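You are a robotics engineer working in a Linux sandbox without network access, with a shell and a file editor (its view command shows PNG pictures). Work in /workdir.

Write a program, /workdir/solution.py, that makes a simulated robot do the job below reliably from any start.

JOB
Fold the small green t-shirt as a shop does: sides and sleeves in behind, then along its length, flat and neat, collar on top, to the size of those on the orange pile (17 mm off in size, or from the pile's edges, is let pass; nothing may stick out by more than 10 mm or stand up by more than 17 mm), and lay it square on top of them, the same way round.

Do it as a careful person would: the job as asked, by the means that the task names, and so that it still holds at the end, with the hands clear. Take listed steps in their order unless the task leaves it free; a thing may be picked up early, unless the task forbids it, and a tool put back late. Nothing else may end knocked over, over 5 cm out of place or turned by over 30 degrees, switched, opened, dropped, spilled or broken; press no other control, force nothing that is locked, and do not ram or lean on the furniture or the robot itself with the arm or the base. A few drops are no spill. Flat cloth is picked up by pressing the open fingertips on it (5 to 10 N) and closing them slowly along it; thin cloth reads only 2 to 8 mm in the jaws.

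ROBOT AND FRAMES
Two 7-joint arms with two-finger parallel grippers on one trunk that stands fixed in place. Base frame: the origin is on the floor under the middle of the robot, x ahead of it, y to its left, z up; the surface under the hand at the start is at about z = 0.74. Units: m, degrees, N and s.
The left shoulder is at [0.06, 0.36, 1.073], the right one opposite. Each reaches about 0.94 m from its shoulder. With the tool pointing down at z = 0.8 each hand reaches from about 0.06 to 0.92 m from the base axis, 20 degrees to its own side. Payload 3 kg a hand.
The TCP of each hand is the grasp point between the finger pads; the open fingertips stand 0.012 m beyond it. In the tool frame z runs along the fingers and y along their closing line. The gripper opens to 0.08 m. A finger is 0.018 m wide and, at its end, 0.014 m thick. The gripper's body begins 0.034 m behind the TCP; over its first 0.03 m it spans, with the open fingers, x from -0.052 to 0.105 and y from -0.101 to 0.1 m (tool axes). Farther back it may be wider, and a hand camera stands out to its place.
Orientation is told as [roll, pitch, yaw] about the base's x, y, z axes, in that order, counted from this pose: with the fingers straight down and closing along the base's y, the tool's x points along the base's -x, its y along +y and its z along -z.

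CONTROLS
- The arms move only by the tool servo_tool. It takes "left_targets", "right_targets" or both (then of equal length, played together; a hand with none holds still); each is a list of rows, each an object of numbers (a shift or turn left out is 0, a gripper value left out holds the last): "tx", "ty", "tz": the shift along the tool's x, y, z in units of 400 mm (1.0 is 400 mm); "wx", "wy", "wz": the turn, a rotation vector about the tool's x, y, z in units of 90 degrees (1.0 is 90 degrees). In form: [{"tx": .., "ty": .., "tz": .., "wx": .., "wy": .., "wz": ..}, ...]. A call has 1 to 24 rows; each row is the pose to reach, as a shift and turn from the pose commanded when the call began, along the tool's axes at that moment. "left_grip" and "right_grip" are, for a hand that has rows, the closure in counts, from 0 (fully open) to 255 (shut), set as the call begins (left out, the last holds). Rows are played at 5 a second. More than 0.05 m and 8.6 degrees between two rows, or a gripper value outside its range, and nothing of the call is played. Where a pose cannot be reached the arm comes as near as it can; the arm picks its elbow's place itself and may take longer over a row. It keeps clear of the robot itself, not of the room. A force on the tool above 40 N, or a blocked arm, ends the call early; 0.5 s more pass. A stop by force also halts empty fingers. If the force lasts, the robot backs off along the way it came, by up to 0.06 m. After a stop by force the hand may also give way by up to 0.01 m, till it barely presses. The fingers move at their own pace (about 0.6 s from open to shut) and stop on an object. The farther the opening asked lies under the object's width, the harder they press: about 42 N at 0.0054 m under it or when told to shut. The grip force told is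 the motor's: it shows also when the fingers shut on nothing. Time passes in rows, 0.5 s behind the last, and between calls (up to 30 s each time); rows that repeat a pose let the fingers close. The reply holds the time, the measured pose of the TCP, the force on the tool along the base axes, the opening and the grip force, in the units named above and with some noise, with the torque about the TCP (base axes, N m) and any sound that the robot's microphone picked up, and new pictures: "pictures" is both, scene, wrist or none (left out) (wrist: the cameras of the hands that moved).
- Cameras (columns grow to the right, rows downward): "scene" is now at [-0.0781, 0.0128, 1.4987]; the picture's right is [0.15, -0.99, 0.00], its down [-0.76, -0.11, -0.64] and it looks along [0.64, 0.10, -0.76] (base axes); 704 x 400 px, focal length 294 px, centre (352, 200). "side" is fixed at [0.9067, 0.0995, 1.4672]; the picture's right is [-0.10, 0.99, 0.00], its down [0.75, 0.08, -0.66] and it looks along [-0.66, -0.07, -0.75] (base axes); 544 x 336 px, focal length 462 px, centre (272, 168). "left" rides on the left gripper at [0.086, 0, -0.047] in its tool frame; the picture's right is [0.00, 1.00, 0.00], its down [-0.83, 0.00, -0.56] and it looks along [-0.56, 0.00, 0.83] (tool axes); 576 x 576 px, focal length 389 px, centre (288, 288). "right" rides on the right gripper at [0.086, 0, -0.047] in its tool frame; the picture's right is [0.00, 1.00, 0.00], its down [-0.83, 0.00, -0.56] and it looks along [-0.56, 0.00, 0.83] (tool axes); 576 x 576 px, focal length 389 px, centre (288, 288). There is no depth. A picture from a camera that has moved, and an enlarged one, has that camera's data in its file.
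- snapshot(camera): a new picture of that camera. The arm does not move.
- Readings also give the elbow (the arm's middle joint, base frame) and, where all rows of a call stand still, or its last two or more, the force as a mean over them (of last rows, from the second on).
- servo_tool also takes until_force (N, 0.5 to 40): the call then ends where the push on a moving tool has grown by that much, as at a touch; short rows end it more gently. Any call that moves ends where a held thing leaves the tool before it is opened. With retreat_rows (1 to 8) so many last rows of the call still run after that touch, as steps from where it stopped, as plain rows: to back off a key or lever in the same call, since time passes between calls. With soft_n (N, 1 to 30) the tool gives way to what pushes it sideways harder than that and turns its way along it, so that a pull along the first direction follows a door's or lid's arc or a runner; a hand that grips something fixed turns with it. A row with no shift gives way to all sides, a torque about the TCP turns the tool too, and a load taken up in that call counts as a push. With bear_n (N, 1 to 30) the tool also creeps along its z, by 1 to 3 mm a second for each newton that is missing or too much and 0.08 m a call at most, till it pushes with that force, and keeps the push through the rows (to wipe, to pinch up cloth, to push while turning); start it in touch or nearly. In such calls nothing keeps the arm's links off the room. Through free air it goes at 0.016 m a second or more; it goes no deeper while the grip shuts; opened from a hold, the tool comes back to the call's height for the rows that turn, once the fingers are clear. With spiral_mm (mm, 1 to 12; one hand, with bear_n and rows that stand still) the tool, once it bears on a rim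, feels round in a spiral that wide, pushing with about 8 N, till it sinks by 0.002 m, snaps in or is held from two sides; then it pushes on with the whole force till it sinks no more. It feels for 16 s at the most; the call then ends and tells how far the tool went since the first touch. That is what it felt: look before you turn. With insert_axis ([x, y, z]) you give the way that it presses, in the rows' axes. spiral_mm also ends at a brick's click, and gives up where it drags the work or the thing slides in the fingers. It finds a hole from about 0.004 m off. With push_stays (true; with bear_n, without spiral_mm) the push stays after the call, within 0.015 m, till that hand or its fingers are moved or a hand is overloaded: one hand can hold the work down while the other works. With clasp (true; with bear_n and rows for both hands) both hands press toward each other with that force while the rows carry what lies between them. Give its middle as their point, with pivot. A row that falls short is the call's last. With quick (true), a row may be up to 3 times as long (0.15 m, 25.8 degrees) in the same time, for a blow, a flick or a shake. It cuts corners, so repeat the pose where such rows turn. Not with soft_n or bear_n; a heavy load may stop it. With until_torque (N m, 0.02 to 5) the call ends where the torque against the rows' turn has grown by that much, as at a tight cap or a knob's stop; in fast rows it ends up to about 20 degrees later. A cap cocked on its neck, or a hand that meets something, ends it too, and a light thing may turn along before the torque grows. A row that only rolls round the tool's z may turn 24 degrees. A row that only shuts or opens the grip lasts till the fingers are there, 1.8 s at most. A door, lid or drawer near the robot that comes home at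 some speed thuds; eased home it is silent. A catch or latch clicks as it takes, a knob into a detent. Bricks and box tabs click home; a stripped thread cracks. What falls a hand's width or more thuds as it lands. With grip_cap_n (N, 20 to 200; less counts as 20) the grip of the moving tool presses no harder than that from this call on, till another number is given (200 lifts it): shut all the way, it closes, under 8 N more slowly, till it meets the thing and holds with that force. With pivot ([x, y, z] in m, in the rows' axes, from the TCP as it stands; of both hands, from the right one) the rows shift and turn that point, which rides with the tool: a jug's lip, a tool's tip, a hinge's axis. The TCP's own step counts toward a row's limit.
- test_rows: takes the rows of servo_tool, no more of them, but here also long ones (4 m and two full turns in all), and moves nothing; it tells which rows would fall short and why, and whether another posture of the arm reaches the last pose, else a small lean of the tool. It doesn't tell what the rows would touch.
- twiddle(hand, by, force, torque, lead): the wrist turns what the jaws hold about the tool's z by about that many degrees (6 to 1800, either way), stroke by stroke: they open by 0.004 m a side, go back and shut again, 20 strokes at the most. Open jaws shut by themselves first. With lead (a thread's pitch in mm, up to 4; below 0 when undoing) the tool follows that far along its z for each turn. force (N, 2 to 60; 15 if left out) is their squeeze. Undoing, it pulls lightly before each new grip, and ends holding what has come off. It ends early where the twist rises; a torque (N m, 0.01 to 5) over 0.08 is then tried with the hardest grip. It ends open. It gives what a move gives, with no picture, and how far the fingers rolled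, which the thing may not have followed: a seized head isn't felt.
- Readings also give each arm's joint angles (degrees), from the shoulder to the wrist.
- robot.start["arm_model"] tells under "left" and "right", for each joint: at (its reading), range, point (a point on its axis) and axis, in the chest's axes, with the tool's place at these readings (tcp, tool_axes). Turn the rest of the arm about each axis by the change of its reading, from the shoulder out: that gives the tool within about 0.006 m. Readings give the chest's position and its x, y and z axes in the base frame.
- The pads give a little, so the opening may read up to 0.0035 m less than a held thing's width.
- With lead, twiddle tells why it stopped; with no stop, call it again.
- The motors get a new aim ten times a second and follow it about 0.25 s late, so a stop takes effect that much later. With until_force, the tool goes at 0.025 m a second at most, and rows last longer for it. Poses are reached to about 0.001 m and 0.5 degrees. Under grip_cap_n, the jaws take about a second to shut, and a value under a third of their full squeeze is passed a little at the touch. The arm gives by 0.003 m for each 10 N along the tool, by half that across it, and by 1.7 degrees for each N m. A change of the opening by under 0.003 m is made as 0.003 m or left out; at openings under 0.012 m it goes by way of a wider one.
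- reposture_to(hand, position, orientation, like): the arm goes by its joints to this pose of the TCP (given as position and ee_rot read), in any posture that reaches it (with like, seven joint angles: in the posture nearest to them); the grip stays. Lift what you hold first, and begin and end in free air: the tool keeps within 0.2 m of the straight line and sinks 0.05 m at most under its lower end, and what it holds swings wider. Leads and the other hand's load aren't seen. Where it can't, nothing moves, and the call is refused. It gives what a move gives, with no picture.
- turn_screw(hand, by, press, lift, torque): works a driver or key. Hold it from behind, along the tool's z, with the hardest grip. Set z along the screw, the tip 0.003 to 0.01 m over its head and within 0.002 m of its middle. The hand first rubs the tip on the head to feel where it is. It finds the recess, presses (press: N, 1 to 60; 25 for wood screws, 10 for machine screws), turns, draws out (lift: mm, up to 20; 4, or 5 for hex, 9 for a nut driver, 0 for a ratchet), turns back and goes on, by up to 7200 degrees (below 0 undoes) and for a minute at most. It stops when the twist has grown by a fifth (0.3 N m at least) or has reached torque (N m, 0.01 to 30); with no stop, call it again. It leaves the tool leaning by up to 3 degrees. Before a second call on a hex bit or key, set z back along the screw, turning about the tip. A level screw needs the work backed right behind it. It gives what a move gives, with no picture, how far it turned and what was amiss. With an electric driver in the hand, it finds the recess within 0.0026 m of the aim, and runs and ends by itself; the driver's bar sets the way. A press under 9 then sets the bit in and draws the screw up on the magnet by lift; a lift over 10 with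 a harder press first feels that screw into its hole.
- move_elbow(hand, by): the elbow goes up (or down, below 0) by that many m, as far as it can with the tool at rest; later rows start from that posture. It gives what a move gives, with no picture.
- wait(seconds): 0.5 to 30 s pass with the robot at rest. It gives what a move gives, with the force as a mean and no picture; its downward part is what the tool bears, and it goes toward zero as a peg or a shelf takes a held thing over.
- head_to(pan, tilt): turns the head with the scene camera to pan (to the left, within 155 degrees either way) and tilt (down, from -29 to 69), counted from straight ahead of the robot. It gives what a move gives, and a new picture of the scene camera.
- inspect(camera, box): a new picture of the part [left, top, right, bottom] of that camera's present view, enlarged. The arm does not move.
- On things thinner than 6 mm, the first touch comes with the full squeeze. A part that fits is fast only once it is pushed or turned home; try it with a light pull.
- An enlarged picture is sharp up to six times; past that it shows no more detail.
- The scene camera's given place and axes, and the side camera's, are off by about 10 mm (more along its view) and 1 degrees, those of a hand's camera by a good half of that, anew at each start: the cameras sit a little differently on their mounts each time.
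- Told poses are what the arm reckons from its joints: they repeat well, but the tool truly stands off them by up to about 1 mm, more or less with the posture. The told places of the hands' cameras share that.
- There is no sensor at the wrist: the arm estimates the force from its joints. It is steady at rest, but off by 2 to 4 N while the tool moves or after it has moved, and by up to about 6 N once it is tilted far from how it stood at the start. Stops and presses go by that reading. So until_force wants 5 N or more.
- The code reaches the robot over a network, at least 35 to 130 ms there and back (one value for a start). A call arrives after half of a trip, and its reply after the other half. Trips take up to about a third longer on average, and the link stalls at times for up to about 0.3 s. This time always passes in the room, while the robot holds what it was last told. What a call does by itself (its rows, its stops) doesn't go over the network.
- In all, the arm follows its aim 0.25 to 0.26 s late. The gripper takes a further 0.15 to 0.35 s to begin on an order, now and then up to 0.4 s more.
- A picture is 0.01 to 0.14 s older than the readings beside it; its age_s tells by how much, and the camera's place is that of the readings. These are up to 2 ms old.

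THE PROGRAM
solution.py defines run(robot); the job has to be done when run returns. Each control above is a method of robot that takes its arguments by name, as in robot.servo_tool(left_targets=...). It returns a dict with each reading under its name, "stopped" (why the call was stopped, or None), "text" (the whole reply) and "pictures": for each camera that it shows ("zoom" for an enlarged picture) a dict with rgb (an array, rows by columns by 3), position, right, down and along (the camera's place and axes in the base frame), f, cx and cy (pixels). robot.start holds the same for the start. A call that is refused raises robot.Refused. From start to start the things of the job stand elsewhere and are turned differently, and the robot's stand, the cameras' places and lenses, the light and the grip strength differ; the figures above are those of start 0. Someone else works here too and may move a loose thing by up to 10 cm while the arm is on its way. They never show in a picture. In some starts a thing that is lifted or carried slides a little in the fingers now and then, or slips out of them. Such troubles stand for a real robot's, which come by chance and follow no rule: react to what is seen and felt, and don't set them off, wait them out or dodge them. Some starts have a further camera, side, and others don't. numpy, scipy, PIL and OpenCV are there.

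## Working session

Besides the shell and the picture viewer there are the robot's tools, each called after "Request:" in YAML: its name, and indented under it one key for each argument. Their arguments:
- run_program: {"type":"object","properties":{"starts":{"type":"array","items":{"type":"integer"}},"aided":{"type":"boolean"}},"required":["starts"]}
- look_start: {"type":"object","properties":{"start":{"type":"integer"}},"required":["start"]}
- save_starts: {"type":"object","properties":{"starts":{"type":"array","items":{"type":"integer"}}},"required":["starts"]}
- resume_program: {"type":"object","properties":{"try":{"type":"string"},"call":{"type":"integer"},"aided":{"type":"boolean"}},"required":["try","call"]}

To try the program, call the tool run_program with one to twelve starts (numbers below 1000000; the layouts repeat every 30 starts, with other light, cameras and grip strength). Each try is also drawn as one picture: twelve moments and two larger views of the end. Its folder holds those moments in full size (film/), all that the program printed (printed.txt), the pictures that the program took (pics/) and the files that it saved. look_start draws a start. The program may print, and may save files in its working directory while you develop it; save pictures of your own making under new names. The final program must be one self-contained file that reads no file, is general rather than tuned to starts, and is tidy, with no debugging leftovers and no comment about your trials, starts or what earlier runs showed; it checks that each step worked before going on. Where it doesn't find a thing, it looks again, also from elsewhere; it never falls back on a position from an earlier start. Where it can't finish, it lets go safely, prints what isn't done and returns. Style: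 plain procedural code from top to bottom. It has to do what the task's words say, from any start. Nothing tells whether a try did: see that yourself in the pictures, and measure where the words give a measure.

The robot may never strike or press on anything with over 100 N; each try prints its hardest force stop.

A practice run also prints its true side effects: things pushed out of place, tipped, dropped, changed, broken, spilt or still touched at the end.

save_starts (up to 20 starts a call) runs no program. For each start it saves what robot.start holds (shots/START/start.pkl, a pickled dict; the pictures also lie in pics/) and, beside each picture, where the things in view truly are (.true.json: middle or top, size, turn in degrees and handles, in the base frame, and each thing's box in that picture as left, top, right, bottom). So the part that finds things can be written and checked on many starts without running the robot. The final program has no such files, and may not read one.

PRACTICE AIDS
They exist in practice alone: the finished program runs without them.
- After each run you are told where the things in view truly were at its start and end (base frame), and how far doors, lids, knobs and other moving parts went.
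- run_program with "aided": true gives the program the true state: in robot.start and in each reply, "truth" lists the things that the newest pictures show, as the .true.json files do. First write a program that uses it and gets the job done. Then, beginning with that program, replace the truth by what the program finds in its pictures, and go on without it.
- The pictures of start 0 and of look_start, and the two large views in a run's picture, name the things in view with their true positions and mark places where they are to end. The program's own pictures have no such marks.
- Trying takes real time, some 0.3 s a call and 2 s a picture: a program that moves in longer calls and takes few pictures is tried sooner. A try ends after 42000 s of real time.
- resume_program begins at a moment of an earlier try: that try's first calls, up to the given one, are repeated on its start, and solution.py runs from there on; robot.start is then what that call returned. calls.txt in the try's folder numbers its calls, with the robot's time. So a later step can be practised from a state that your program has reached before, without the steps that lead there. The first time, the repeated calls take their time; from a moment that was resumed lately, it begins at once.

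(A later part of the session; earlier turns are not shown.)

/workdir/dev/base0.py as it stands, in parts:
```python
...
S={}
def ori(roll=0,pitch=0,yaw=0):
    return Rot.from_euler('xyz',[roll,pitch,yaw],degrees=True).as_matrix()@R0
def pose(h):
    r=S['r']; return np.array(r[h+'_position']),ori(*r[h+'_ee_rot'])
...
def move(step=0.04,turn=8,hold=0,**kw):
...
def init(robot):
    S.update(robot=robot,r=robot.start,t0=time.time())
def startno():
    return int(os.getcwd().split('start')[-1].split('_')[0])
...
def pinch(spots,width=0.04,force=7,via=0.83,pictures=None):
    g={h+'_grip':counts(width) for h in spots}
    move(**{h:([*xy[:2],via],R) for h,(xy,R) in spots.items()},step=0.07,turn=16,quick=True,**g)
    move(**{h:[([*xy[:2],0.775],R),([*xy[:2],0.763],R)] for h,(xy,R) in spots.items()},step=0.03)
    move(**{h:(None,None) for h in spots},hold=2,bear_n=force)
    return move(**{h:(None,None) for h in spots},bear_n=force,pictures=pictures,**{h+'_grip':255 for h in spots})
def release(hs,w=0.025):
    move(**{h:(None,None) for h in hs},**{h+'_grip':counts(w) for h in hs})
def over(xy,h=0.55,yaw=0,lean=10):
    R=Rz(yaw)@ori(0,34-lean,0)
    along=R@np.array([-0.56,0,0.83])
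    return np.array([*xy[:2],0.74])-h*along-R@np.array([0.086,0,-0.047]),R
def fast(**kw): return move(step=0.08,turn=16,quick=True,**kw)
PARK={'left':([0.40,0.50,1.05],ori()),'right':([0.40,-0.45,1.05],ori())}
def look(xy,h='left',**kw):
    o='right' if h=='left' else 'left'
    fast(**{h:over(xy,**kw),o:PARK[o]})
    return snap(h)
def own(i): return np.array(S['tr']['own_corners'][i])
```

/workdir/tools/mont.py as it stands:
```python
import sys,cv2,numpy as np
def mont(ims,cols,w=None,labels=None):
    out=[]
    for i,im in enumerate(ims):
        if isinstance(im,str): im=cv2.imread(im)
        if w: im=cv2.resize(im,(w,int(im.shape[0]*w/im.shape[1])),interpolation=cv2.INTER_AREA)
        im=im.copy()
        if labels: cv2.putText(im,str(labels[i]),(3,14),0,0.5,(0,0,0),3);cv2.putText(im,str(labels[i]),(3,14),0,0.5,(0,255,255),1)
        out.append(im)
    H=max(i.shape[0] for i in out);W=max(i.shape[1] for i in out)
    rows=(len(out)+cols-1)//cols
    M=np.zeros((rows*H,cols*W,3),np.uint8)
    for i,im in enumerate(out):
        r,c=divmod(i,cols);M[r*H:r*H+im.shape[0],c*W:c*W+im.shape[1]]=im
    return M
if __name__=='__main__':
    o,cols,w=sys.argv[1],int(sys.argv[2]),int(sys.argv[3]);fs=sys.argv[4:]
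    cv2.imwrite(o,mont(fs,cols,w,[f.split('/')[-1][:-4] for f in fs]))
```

```bash
cd /workdir; python3 tools/mont.py view/a.png 4 420 $(for s in 0 60 90 30; do ls runs/006_start$s/pics/*_right.png | head -2|tail -1; ls runs/006_start$s/pics/*_scene.png | tail -2;ls runs/006_start$s/pics/*_left.png | tail -1; done); for s in 120 150 30; do grep -v -e '^    q' -e truth runs/006_start$s/log.txt | tail -9| cut -c1-210; echo; done
```

```text
[12] servo t=28.3 wall=214 stop=stopped in row 18 (left hand): the force on the tool changed l:[0.6497, 0.3565, 1.12] [0.0, -0.1, 0.3] F[-2.0, -3.0, 0.6] w0.0035 r:[0.6499, -0.1542, 1.1197] [0.1, 0.3, 0.5] F[-1
    TXT stopped in row 18 (left hand): the force on the tool changed by as much as was asked; the commanded pose now lies on the row's line, as far along as the tool got
[13] servo t=32.9 wall=262 stop=None l:[0.2202, 0.4018, 1.0468] [0.2, 0.1, 0.2] F[-1.2, -0.6, 0.6] w0.0035 r:[0.2213, -0.0996, 1.0133] [0.1, 0.2, 0.4] F[-1.9, 3.8, -0.8] w0.0024
    TXT left hand out of reach, approached as far as the arm can: row 11 (row 11: joint 2, 4 at its end (1 is at the shoulder); short by 0.031 m and 0.0 degrees)
[14] servo t=33.9 wall=272 stop=None l:[0.3157, 0.4013, 1.0427] [0.2, 0.1, 0.2] F[-2.1, -2.7, -0.6] w0.0035 r:[0.3171, -0.1, 1.0088] [0.0, 0.3, 0.3] F[-1.7, 5.0, -1.7] w0.0024
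[15] servo t=35.4 wall=287 stop=None l:[0.3164, 0.4025, 1.0426] [0.0, 0.0, -0.2] F[-4.6, 0.8, 1.2] w0.0498 r:[0.3174, -0.1011, 1.009] [-0.1, 0.2, 0.3] F[-1.0, 0.8, -2.1] w0.0495
[16] servo t=36.6 wall=295 stop=None l:[0.3163, 0.4025, 1.1626] [0.1, 0.0, 0.4] F[-1.2, 0.4, 1.0] w0.0498 r:[0.3172, -0.1005, 1.1286] [-0.1, 0.1, 0.3] F[0.7, 0.3, -0.8] w0.0495
[17] servo t=38.9 wall=311 stop=None l:[0.5123, 0.1485, 1.204] [0.2, 24.0, -0.3] F[-2.5, 1.4, 1.1] w0.0498 r:[0.3994, -0.4491, 1.0503] [-0.2, 0.2, 0.0] F[-1.3, 1.2, -1.2] w0.0495
[18] snap left t=38.9 wall=312 stop=None l:[0.5123, 0.1485, 1.204] [0.2, 24.0, -0.3] F[-2.5, 1.4, 1.1] w0.0498 r:[0.3994, -0.4491, 1.0503] [-0.2, 0.2, 0.0] F[-1.3, 1.2, -1.2] w0.0495

[18] servo t=36.2 wall=256 stop=None l:[0.6505, 0.2796, 1.1205] [0.2, 0.2, 0.0] F[-1.0, -1.1, -0.1] w0.0 r:[0.6491, -0.0809, 1.1199] [0.0, 0.2, 0.0] F[1.2, -0.7, 2.0] w0.0027
[19] servo t=41.1 wall=283 stop=None l:[0.6493, 0.3797, 1.1195] [-0.2, 0.1, 0.0] F[0.6, -2.8, -1.5] w0.0 r:[0.65, -0.1792, 1.1203] [0.1, 0.2, -0.1] F[0.6, -2.6, 2.5] w0.0027
[20] servo t=46.9 wall=311 stop=None l:[0.2214, 0.4242, 1.0396] [-0.1, -0.2, 0.1] F[-0.5, -2.2, -0.2] w0.0 r:[0.2205, -0.1254, 1.011] [0.1, -0.2, -0.1] F[1.1, -1.5, 2.1] w0.0027
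    TXT left hand out of reach, approached as far as the arm can: row 11 (row 11: joint 2, 4 at its end (1 is at the shoulder); short by 0.026 m and 0.0 degrees)
[21] servo t=47.9 wall=316 stop=None l:[0.3175, 0.4234, 1.035] [-0.2, 0.5, 0.1] F[-1.1, -1.2, 0.1] w0.0 r:[0.3162, -0.1252, 1.0079] [0.1, -0.2, 0.0] F[0.4, -1.6, 1.7] w0.0027
[22] servo t=49.3 wall=325 stop=None l:[0.3173, 0.424, 1.0351] [-0.1, 0.0, 0.2] F[0.5, -2.0, 1.9] w0.05 r:[0.3164, -0.125, 1.0074] [0.0, -0.2, 0.0] F[1.4, -1.0, 1.0] w0.05
[23] servo t=50.5 wall=331 stop=None l:[0.3171, 0.4248, 1.1554] [0.0, 0.0, 0.2] F[0.9, -0.1, -1.4] w0.05 r:[0.3164, -0.1245, 1.1278] [0.1, -0.3, 0.0] F[0.6, -2.9, 2.5] w0.05
[24] servo t=52.1 wall=339 stop=None l:[0.5122, 0.1499, 1.2061] [0.1, 24.0, 0.0] F[0.2, -0.7, -0.3] w0.05 r:[0.3975, -0.4506, 1.0512] [0.3, -0.1, 0.1] F[-0.3, -0.2, 1.2] w0.05
[25] snap left t=52.1 wall=341 stop=None l:[0.5122, 0.1499, 1.2061] [0.1, 24.0, 0.0] F[0.2, -0.7, -0.3] w0.05 r:[0.3975, -0.4506, 1.0512] [0.3, -0.1, 0.1] F[-0.3, -0.2, 1.2] w0.05

[16] servo t=31.4 wall=194 stop=None l:[0.4707, 0.3564, 0.763] [-0.3, -0.4, -0.1] F[-1.3, 0.4, 5.9] w0.0402 r:[0.5166, 0.1997, 1.2059] [-0.1, -0.2, 0.2] F[0.9, -0.1, 0.9] w0.0
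[17] servo t=33.5 wall=223 stop=None l:[0.4705, 0.3567, 0.7622] [-0.3, -0.3, -0.2] F[-1.3, 0.3, 7.2] w0.0044 r:[0.5166, 0.1997, 1.2059] [-0.1, -0.2, 0.2] F[1.3, 0.2, 0.4] w0.0
[18] servo t=36.9 wall=264 stop=None l:[0.6496, 0.28, 1.1173] [0.1, 0.0, 0.2] F[-0.8, 0.0, 0.1] w0.0044 r:[0.6499, -0.0795, 1.1186] [-0.1, -0.1, -0.1] F[0.2, 0.0, 0.0] w0.0
[19] servo t=41.8 wall=312 stop=None l:[0.6499, 0.3796, 1.1195] [0.1, 0.0, 0.2] F[-0.5, -0.5, -1.1] w0.0044 r:[0.6496, -0.1801, 1.1201] [0.0, -0.1, -0.1] F[0.3, 0.4, 0.1] w0.0
[20] servo t=45.0 wall=338 stop=None l:[0.3807, 0.4251, 0.7709] [0.2, -0.2, -0.1] F[-1.6, -0.8, 0.0] w0.0043 r:[0.3783, -0.1246, 0.7708] [0.4, -0.1, -0.2] F[1.7, 0.2, 1.3] w0.0
[21] servo t=46.5 wall=349 stop=None l:[0.3805, 0.4251, 0.771] [0.2, -0.1, -0.1] F[-1.7, -0.7, 0.2] w0.0501 r:[0.3787, -0.1244, 0.7709] [0.3, 0.1, -0.1] F[1.4, 0.5, 1.1] w0.0499
[22] servo t=47.6 wall=356 stop=None l:[0.3804, 0.4255, 0.8895] [-0.3, 0.0, -0.1] F[0.3, -0.1, -0.8] w0.0501 r:[0.3792, -0.1235, 0.8914] [0.4, -0.1, -0.1] F[0.3, 0.8, -0.3] w0.0499
[23] servo t=50.1 wall=359 stop=None l:[0.5155, 0.1506, 1.2038] [0.4, 24.2, 0.2] F[-2.2, -0.3, 0.6] w0.0501 r:[0.4014, -0.449, 1.0503] [-0.4, 0.3, 0.1] F[-0.2, -0.2, 0.8] w0.0499
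[24] snap left t=50.1 wall=360 stop=None l:[0.5155, 0.1506, 1.2038] [0.4, 24.2, 0.2] F[-2.2, -0.3, 0.6] w0.0501 r:[0.4014, -0.449, 1.0503] [-0.4, 0.3, 0.1] F[-0.2, -0.2, 0.8] w0.0499
```

View /workdir/view/a.png

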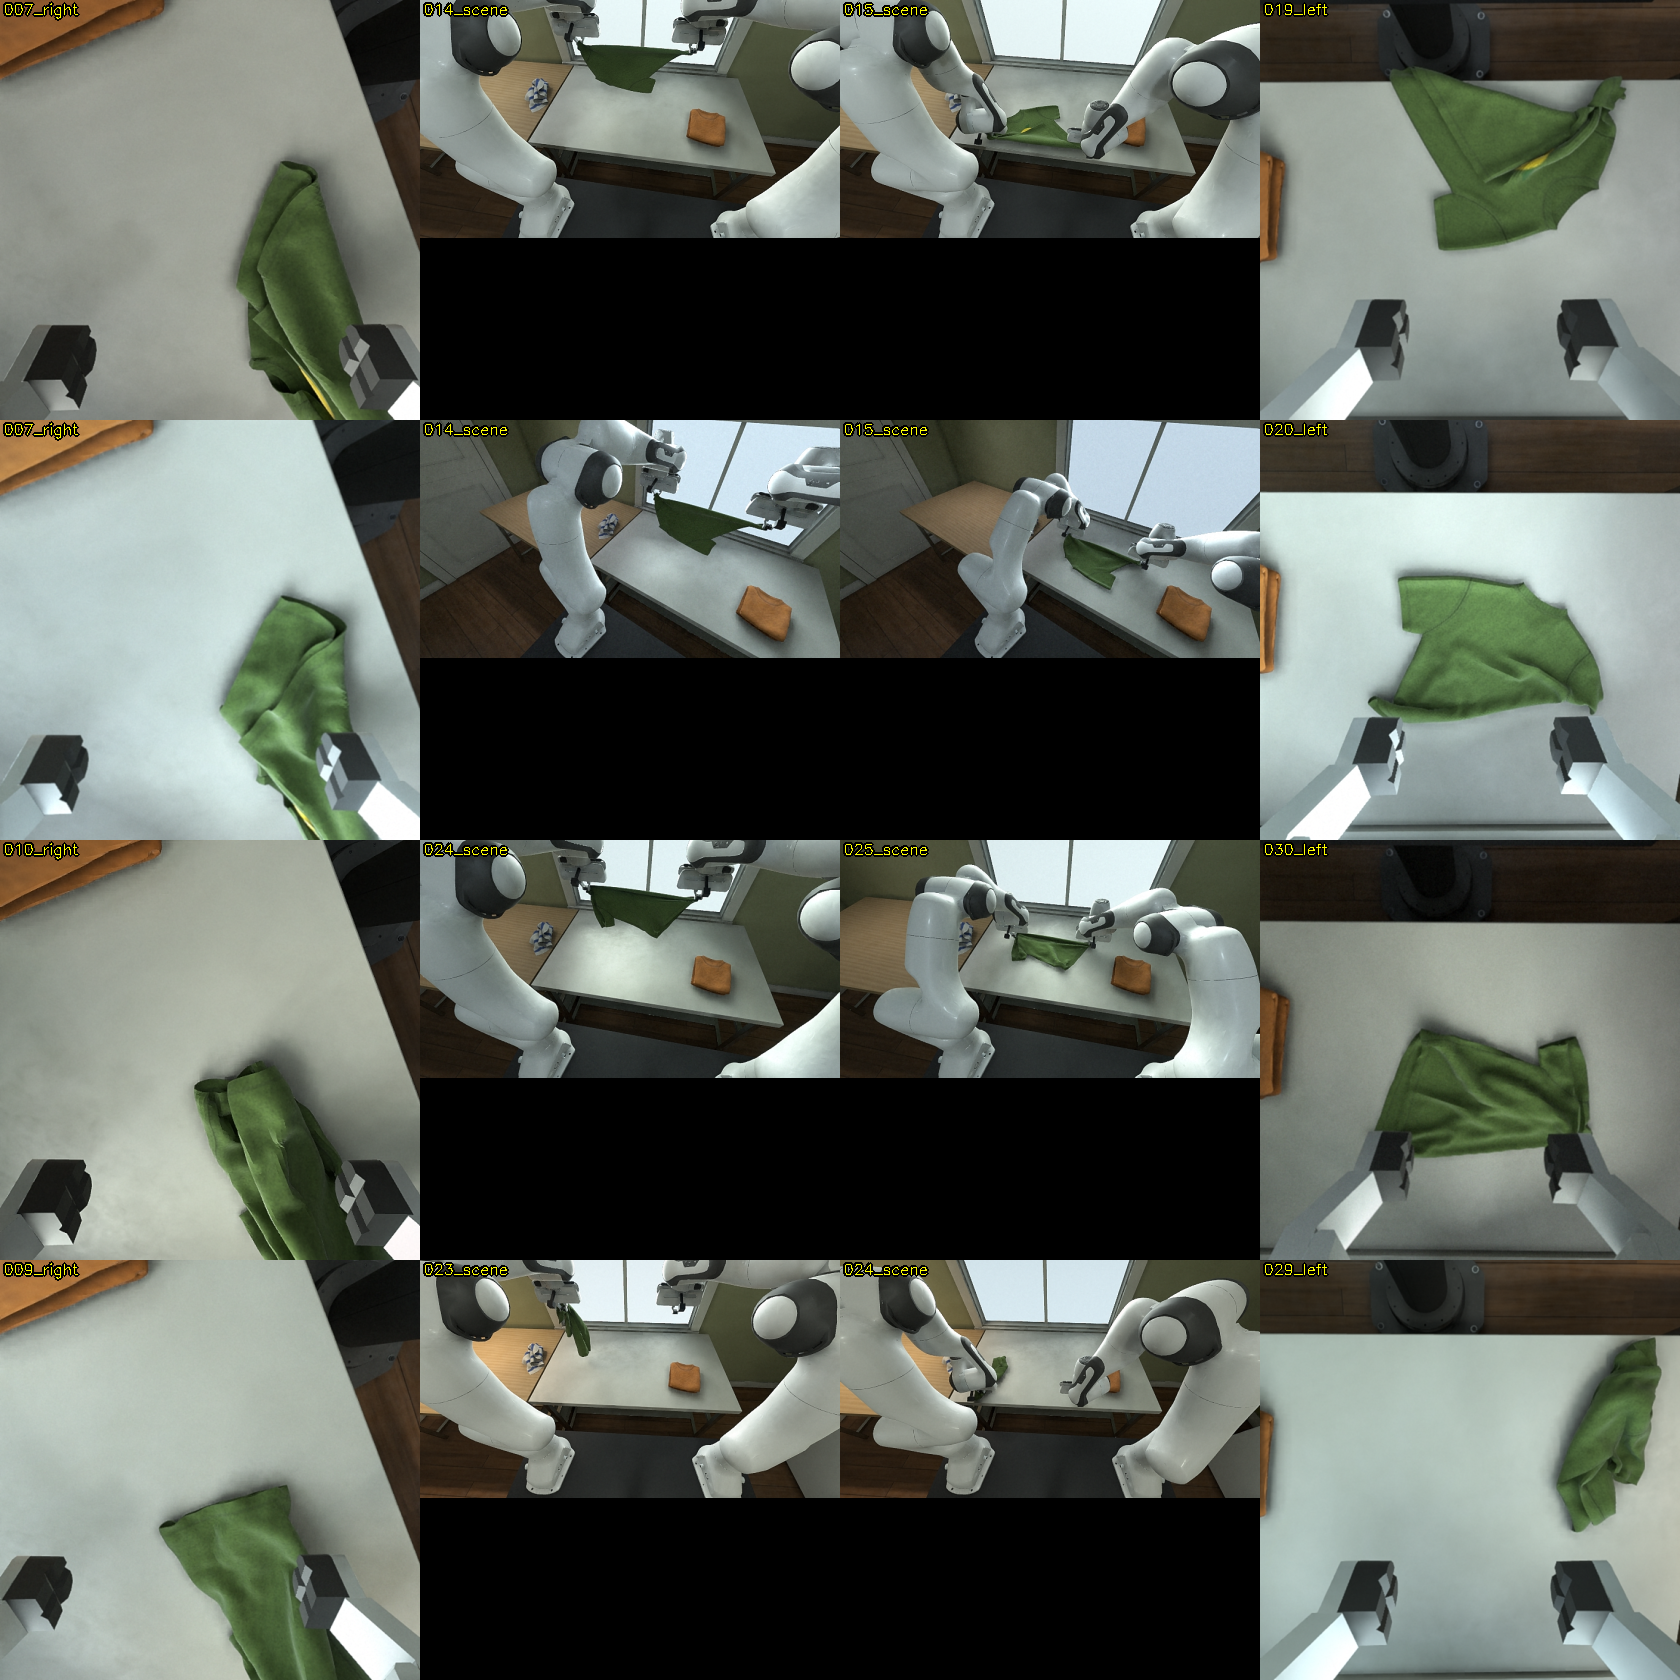

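```bash
cd /workdir; cat > dev/e5.py <<'E'
def ang(v): return np.degrees(np.arctan2(v[1],v[0]))
def lay(d,toward,L,yc=0.15,xfar=0.80,xnear=0.40,yaws=(-90,90),ztop=None,shake=False):
    yl,yr=yc+d/2,yc-d/2
    if toward: path=[(xfar-0.06,0.76+L),(xfar-0.04,0.76+L-0.08),(xnear+0.06,0.80),(xnear,0.768)]
    else: path=[(xnear-0.03,0.76+L),(xnear,0.76+L-0.08),(xfar-0.1,0.80),(xfar-0.04,0.768)]
    move(left=[([x,yl,z],ori(0,0,yaws[0])) for x,z in path],right=[([x,yr,z],ori(0,0,yaws[1])) for x,z in path],step=0.05,pictures='scene')
    release(['left','right'],0.03)
    move(**{h:[(pose(h)[0]+[-0.02 if toward else 0.02,0,0.02],None),(pose(h)[0]+[0,0,0.12],None)] for h in('left','right')},step=0.05)
def stretch(d0,d1,z,yaws):
    move(left=([0.6,0.12+d0/2,z],ori(0,0,yaws[0])),right=([0.6,0.12-d0/2,z],ori(0,0,yaws[1])),step=0.05)
    move(left=([0.6,0.12+d1/2,z],None),right=([0.6,0.12-d1/2,z],None),step=0.005,until_force=5,pictures='scene')
    return np.linalg.norm(pose('left')[0]-pose('right')[0])-0.01
def run(robot):
    init(robot)
    k=startno()//30
    fast(right=PARK['right'])
    pinch({'left':([0.622,-0.008],ori(0,0,-45))})
    move(left=[([0.52,0.0,1.0],ori()),([0.52,-0.05,1.25],ori()),([0.52,0.0,1.12],ori()),([0.52,0.33,0.95],ori())],right=[PARK['right']]*3+[over([0.52,0.0],0.35,60,20)],step=0.05,pictures='scene')
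    i=min(range(2),key=lambda i:own(i)[1])
    pinch({'right':(own(i),ori(0,0,0))})
    d=stretch(0.42,0.58,1.1,(0,0))
    lay(d,k%2==0,0.33,yaws=(0,0),xnear=0.42,xfar=0.78,yc=0.13)
    look([0.58,0.15])
    neck=np.array(S['tr']['neck'])
    for rep in range(2):
        a,b=own(2),own(3); neck=np.array(S['tr']['neck'])
        mode=k//2 if rep==0 else 1
        if rep==1 and k//2==1: mode=2
        if mode==1: a,b=neck+0.6*(a-neck),neck+0.6*(b-neck)
        if mode==2:
            if rep==1: a,b=own(0),own(1)
            else: a,b=neck+0.8*(a-neck),neck+0.8*(b-neck)
        if a[1]<b[1]: a,b=b,a
        phi=ang(a-b)-90
        pinch({'left':(a,ori(0,0,phi-90)),'right':(b,ori(0,0,phi+90))},pictures='wrist')
        d=np.linalg.norm(a-b)
        move(**{h:(pose(h)[0]+[0,0,0.15],None) for h in('left','right')},step=0.05)
        d=stretch(d-0.02,d+0.08,1.17,(-90,90))
        lay(d,k%2==rep,0.40,xfar=0.82,xnear=0.38,yc=0.12)
        look([0.58,0.15])
E
cat dev/base0.py dev/e5.py > solution.py
```

```text
(no output)
```

Request:
run_program:
  starts: [0,30,60,90,120,150]
  aided: true

```text
start 0: the program ran to its end; ended at 86 s after 41 calls; force stops 0; side effects: none; picture: runs/007_start0/film.png
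truly, at the start (base frame, m): small green t-shirt middle [0.542, 0.08, 0.766], its own corners (two of the hem, then the upper outer ends) [[0.559, 0.072, 0.741], [0.529, 0.132, 0.741], [0.51, 0.169, 0.745], [0.603, 0.002, 0.741]], the middle of its top edge [0.549, 0.194, 0.741], 24% lying open; folded orange t-shirt middle [0.535, -0.307, 0.771], turned -101.0 degrees; folded orange t-shirt middle [0.545, -0.309, 0.75], turned -103.0 degrees
truly, at the end (base frame, m): small green t-shirt middle [0.698, 0.168, 0.747], its own corners (two of the hem, then the upper outer ends) [[0.643, 0.315, 0.742], [0.455, 0.146, 0.743], [0.713, -0.099, 0.749], [0.762, 0.353, 0.755]], the middle of its top edge [0.831, 0.118, 0.742], 71% lying open; folded orange t-shirt middle [0.535, -0.307, 0.771], turned -101.0 degrees; folded orange t-shirt middle [0.545, -0.309, 0.75], turned -103.0 degrees

start 30: the program ran to its end; ended at 83 s after 41 calls; force stops 0; side effects: none; picture: runs/007_start30/film.png
truly, at the start (base frame, m): small green t-shirt middle [0.542, 0.08, 0.766], its own corners (two of the hem, then the upper outer ends) [[0.559, 0.072, 0.741], [0.529, 0.132, 0.741], [0.51, 0.169, 0.745], [0.603, 0.002, 0.741]], the middle of its top edge [0.549, 0.194, 0.741], 24% lying open; folded orange t-shirt middle [0.535, -0.307, 0.771], turned -101.0 degrees; folded orange t-shirt middle [0.545, -0.309, 0.75], turned -103.0 degrees
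truly, at the end (base frame, m): small green t-shirt middle [0.709, 0.184, 0.746], its own corners (two of the hem, then the upper outer ends) [[0.524, 0.332, 0.742], [0.506, 0.021, 0.742], [0.839, -0.035, 0.754], [0.779, 0.365, 0.745]], the middle of its top edge [0.707, 0.178, 0.746], 66% lying open; folded orange t-shirt middle [0.535, -0.307, 0.771], turned -101.0 degrees; folded orange t-shirt middle [0.545, -0.309, 0.75], turned -103.0 degrees

start 60: the program ran to its end; ended at 92 s after 41 calls; force stops 0; side effects: none; picture: runs/007_start60/film.png
truly, at the start (base frame, m): small green t-shirt middle [0.542, 0.08, 0.766], its own corners (two of the hem, then the upper outer ends) [[0.559, 0.072, 0.741], [0.529, 0.132, 0.741], [0.51, 0.169, 0.745], [0.603, 0.002, 0.741]], the middle of its top edge [0.549, 0.194, 0.741], 24% lying open; folded orange t-shirt middle [0.535, -0.307, 0.771], turned -101.0 degrees; folded orange t-shirt middle [0.545, -0.309, 0.75], turned -103.0 degrees
truly, at the end (base frame, m): small green t-shirt middle [0.712, 0.112, 0.754], its own corners (two of the hem, then the upper outer ends) [[0.735, 0.244, 0.76], [0.78, 0.011, 0.779], [0.764, -0.013, 0.773], [0.486, 0.182, 0.746]], the middle of its top edge [0.66, 0.002, 0.753], 47% lying open; folded orange t-shirt middle [0.535, -0.307, 0.771], turned -101.0 degrees; folded orange t-shirt middle [0.545, -0.309, 0.75], turned -103.0 degrees

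start 90: the program ran to its end; ended at 89 s after 41 calls; force stops 0; side effects: none; picture: runs/007_start90/film.png
truly, at the start (base frame, m): small green t-shirt middle [0.542, 0.079, 0.766], its own corners (two of the hem, then the upper outer ends) [[0.559, 0.072, 0.741], [0.529, 0.131, 0.741], [0.51, 0.169, 0.745], [0.603, 0.002, 0.741]], the middle of its top edge [0.549, 0.194, 0.741], 24% lying open; folded orange t-shirt middle [0.535, -0.307, 0.771], turned -101.0 degrees; folded orange t-shirt middle [0.545, -0.309, 0.75], turned -103.0 degrees
truly, at the end (base frame, m): small green t-shirt middle [0.753, 0.135, 0.76], its own corners (two of the hem, then the upper outer ends) [[0.803, 0.271, 0.78], [0.816, 0.011, 0.771], [0.746, -0.056, 0.741], [0.752, 0.315, 0.745]], the middle of its top edge [0.698, 0.129, 0.742], 28% lying open; folded orange t-shirt middle [0.535, -0.307, 0.771], turned -101.0 degrees; folded orange t-shirt middle [0.545, -0.309, 0.75], turned -103.0 degrees

start 120: the program ran to its end; ended at 88 s after 41 calls; force stops 0; side effects: none; picture: runs/007_start120/film.png
truly, at the start (base frame, m): small green t-shirt middle [0.542, 0.08, 0.766], its own corners (two of the hem, then the upper outer ends) [[0.559, 0.072, 0.741], [0.529, 0.132, 0.741], [0.51, 0.169, 0.745], [0.603, 0.002, 0.741]], the middle of its top edge [0.549, 0.194, 0.741], 24% lying open; folded orange t-shirt middle [0.535, -0.307, 0.771], turned -101.0 degrees; folded orange t-shirt middle [0.545, -0.309, 0.75], turned -103.0 degrees
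truly, at the end (base frame, m): small green t-shirt middle [0.761, 0.264, 0.761], its own corners (two of the hem, then the upper outer ends) [[0.773, 0.388, 0.742], [0.726, 0.147, 0.743], [0.761, 0.058, 0.754], [0.688, 0.312, 0.751]], the middle of its top edge [0.851, 0.264, 0.742], 28% lying open; folded orange t-shirt middle [0.535, -0.307, 0.771], turned -101.0 degrees; folded orange t-shirt middle [0.545, -0.309, 0.75], turned -103.0 degrees

start 150: the program ran to its end; ended at 99 s after 41 calls; force stops 0; side effects: none; picture: runs/007_start150/film.png
truly, at the start (base frame, m): small green t-shirt middle [0.542, 0.08, 0.766], its own corners (two of the hem, then the upper outer ends) [[0.559, 0.072, 0.741], [0.529, 0.132, 0.741], [0.51, 0.169, 0.745], [0.603, 0.002, 0.741]], the middle of its top edge [0.549, 0.194, 0.741], 24% lying open; folded orange t-shirt middle [0.535, -0.307, 0.771], turned -101.0 degrees; folded orange t-shirt middle [0.545, -0.309, 0.75], turned -103.0 degrees
truly, at the end (base frame, m): small green t-shirt middle [0.746, 0.051, 0.752], its own corners (two of the hem, then the upper outer ends) [[0.713, 0.227, 0.746], [0.621, 0.02, 0.742], [0.677, -0.159, 0.746], [0.865, 0.225, 0.742]], the middle of its top edge [0.835, -0.026, 0.742], 45% lying open; folded orange t-shirt middle [0.535, -0.307, 0.771], turned -101.0 degrees; folded orange t-shirt middle [0.545, -0.309, 0.75], turned -103.0 degrees
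```

```bash
cd /workdir; cat > tools/sheet.py <<'E'
# sheet.py out run cols width [cams] [from] [to]: top views (ortho) for snapshots, scene crops otherwise
import sys,glob,pickle,cv2,numpy as np,re
sys.path.insert(0,'/workdir/tools')
from mont import mont
def load(f):
    r=pickle.load(open(f,'rb'))
    for p in r['pictures'].values(): p['rgb']=np.ascontiguousarray(cv2.imdecode(p['rgb'],1)[...,::-1])
    return r
def ortho(p,mid=(0.6,0.12),half=0.36,n=480,z=0.744):
    g=np.linspace(half,-half,n); X=np.stack([*np.meshgrid(mid[0]+g,mid[1]+g,indexing='ij'),np.full((n,n),z)],-1)
    q=(X-np.array(p['position']))@np.array([p['right'],p['down'],p['along']]).T
    uv=(q[...,:2]/np.maximum(q[...,2:],1e-3)*p['f']+[p['cx']-.5,p['cy']-.5]).astype(np.float32)
    return cv2.remap(p['rgb'],uv[...,0],uv[...,1],cv2.INTER_LINEAR)
if __name__=='__main__':
    out,pat,cols,w,kinds=sys.argv[1],sys.argv[2],int(sys.argv[3]),int(sys.argv[4]),sys.argv[5]
    sl=eval('slice(%s)'%sys.argv[6]) if len(sys.argv)>6 else slice(None)
    ims=[];lab=[]
    for d in sorted(sum([glob.glob('/workdir/runs/'+q) for q in pat.split(',')],[]),key=lambda s:int(re.findall(r'start(\d+)',s)[0])):
        row=[]
        for f in sorted(glob.glob(d+'/r[0-9]*.pkl')):
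            r=load(f)
            for c,p in r['pictures'].items():
                snap='left_position' not in r
                if c in('left','right') and snap and 't' in kinds: im=ortho(p)
                elif c=='scene' and 's' in kinds: im=cv2.resize(p['rgb'][:,152:552],(480,480))
                elif c in('left','right') and not snap and 'w' in kinds: im=p['rgb']
                elif c in('left','right') and snap and 'r' in kinds: im=p['rgb']
                elif c=='zoom' and 'z' in kinds: im=p['rgb']
                else: continue
                row.append((im[...,::-1],d.split('start')[1]+':'+f[-7:-4]+c[0]))
        row=row[sl]
        while len(row)%cols and len(row)>1: row.append((np.zeros((8,8,3),np.uint8),''))
        ims+=[a for a,b in row];lab+=[b for a,b in row]
    cv2.imwrite(out,mont(ims,cols,w,lab))
E
python3 tools/sheet.py view/a.png '007_*' 9 220 ts 1,10; grep -h TXT runs/007*/log.txt | grep -v "changed by" | cut -c1-170 | head -20
```

```text
    TXT right hand out of reach, approached as far as the arm can: row 1 (row 1: the arm is stretched; short by 0.011 m and 0.0 degrees)
    TXT right hand out of reach, approached as far as the arm can: row 4 (row 4: the arm is stretched; short by 0.018 m and 0.0 degrees)
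    TXT right hand out of reach, approached as far as the arm can: row 2 (row 2: the arm is stretched; short by 0.019 m and 0.0 degrees)
    TXT right hand out of reach, approached as far as the arm can: row 10 (row 10: the arm is stretched; short by 0.004 m and 0.0 degrees)
    TXT right hand out of reach, approached as far as the arm can: row 1 (row 1: the arm is stretched; short by 0.024 m and 2.0 degrees)
    TXT right hand out of reach, approached as far as the arm can: row 3 (row 3: the arm is stretched; short by 0.019 m and 0.0 degrees)
    TXT right hand out of reach, approached as far as the arm can: row 18 (row 18: the arm is stretched; short by 0.006 m and 0.0 degrees)
    TXT right hand out of reach, approached as far as the arm can: row 1 (row 1: the arm is stretched; short by 0.026 m and 0.0 degrees)
    TXT right hand out of reach, approached as far as the arm can: row 4 (row 4: the arm is stretched; short by 0.032 m and 0.0 degrees)
    TXT right hand out of reach, approached as far as the arm can: row 2 (row 2: the arm is stretched; short by 0.02 m and 0.0 degrees)
    TXT right hand out of reach, approached as far as the arm can: row 10 (row 10: the arm is stretched; short by 0.032 m and 4.0 degrees)
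    TXT right hand out of reach, approached as far as the arm can: row 1 (row 1: the arm is stretched; short by 0.02 m and 1.0 degrees)
    TXT right hand out of reach, approached as far as the arm can: row 4 (row 4: the arm is stretched; short by 0.038 m and 0.0 degrees)
    TXT right hand out of reach, approached as far as the arm can: row 4 (row 4: the arm is stretched; short by 0.03 m and 0.0 degrees)
    TXT right hand out of reach, approached as far as the arm can: row 2 (row 2: the arm is stretched; short by 0.02 m and 0.0 degrees)
    TXT right hand out of reach, approached as far as the arm can: row 4 (row 4: the arm is stretched; short by 0.037 m and 0.0 degrees)
    TXT right hand out of reach, approached as far as the arm can: row 2 (row 2: the arm is stretched; short by 0.019 m and 0.0 degrees)
    TXT right hand out of reach, approached as far as the arm can: row 1 (row 1: the arm is stretched; short by 0.016 m and 0.0 degrees)
    TXT right hand out of reach, approached as far as the arm can: row 1 (row 1: the arm is stretched; short by 0.014 m and 0.0 degrees)
    TXT right hand out of reach, approached as far as the arm can: row 4 (row 4: the arm is stretched; short by 0.032 m and 0.0 degrees)
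```

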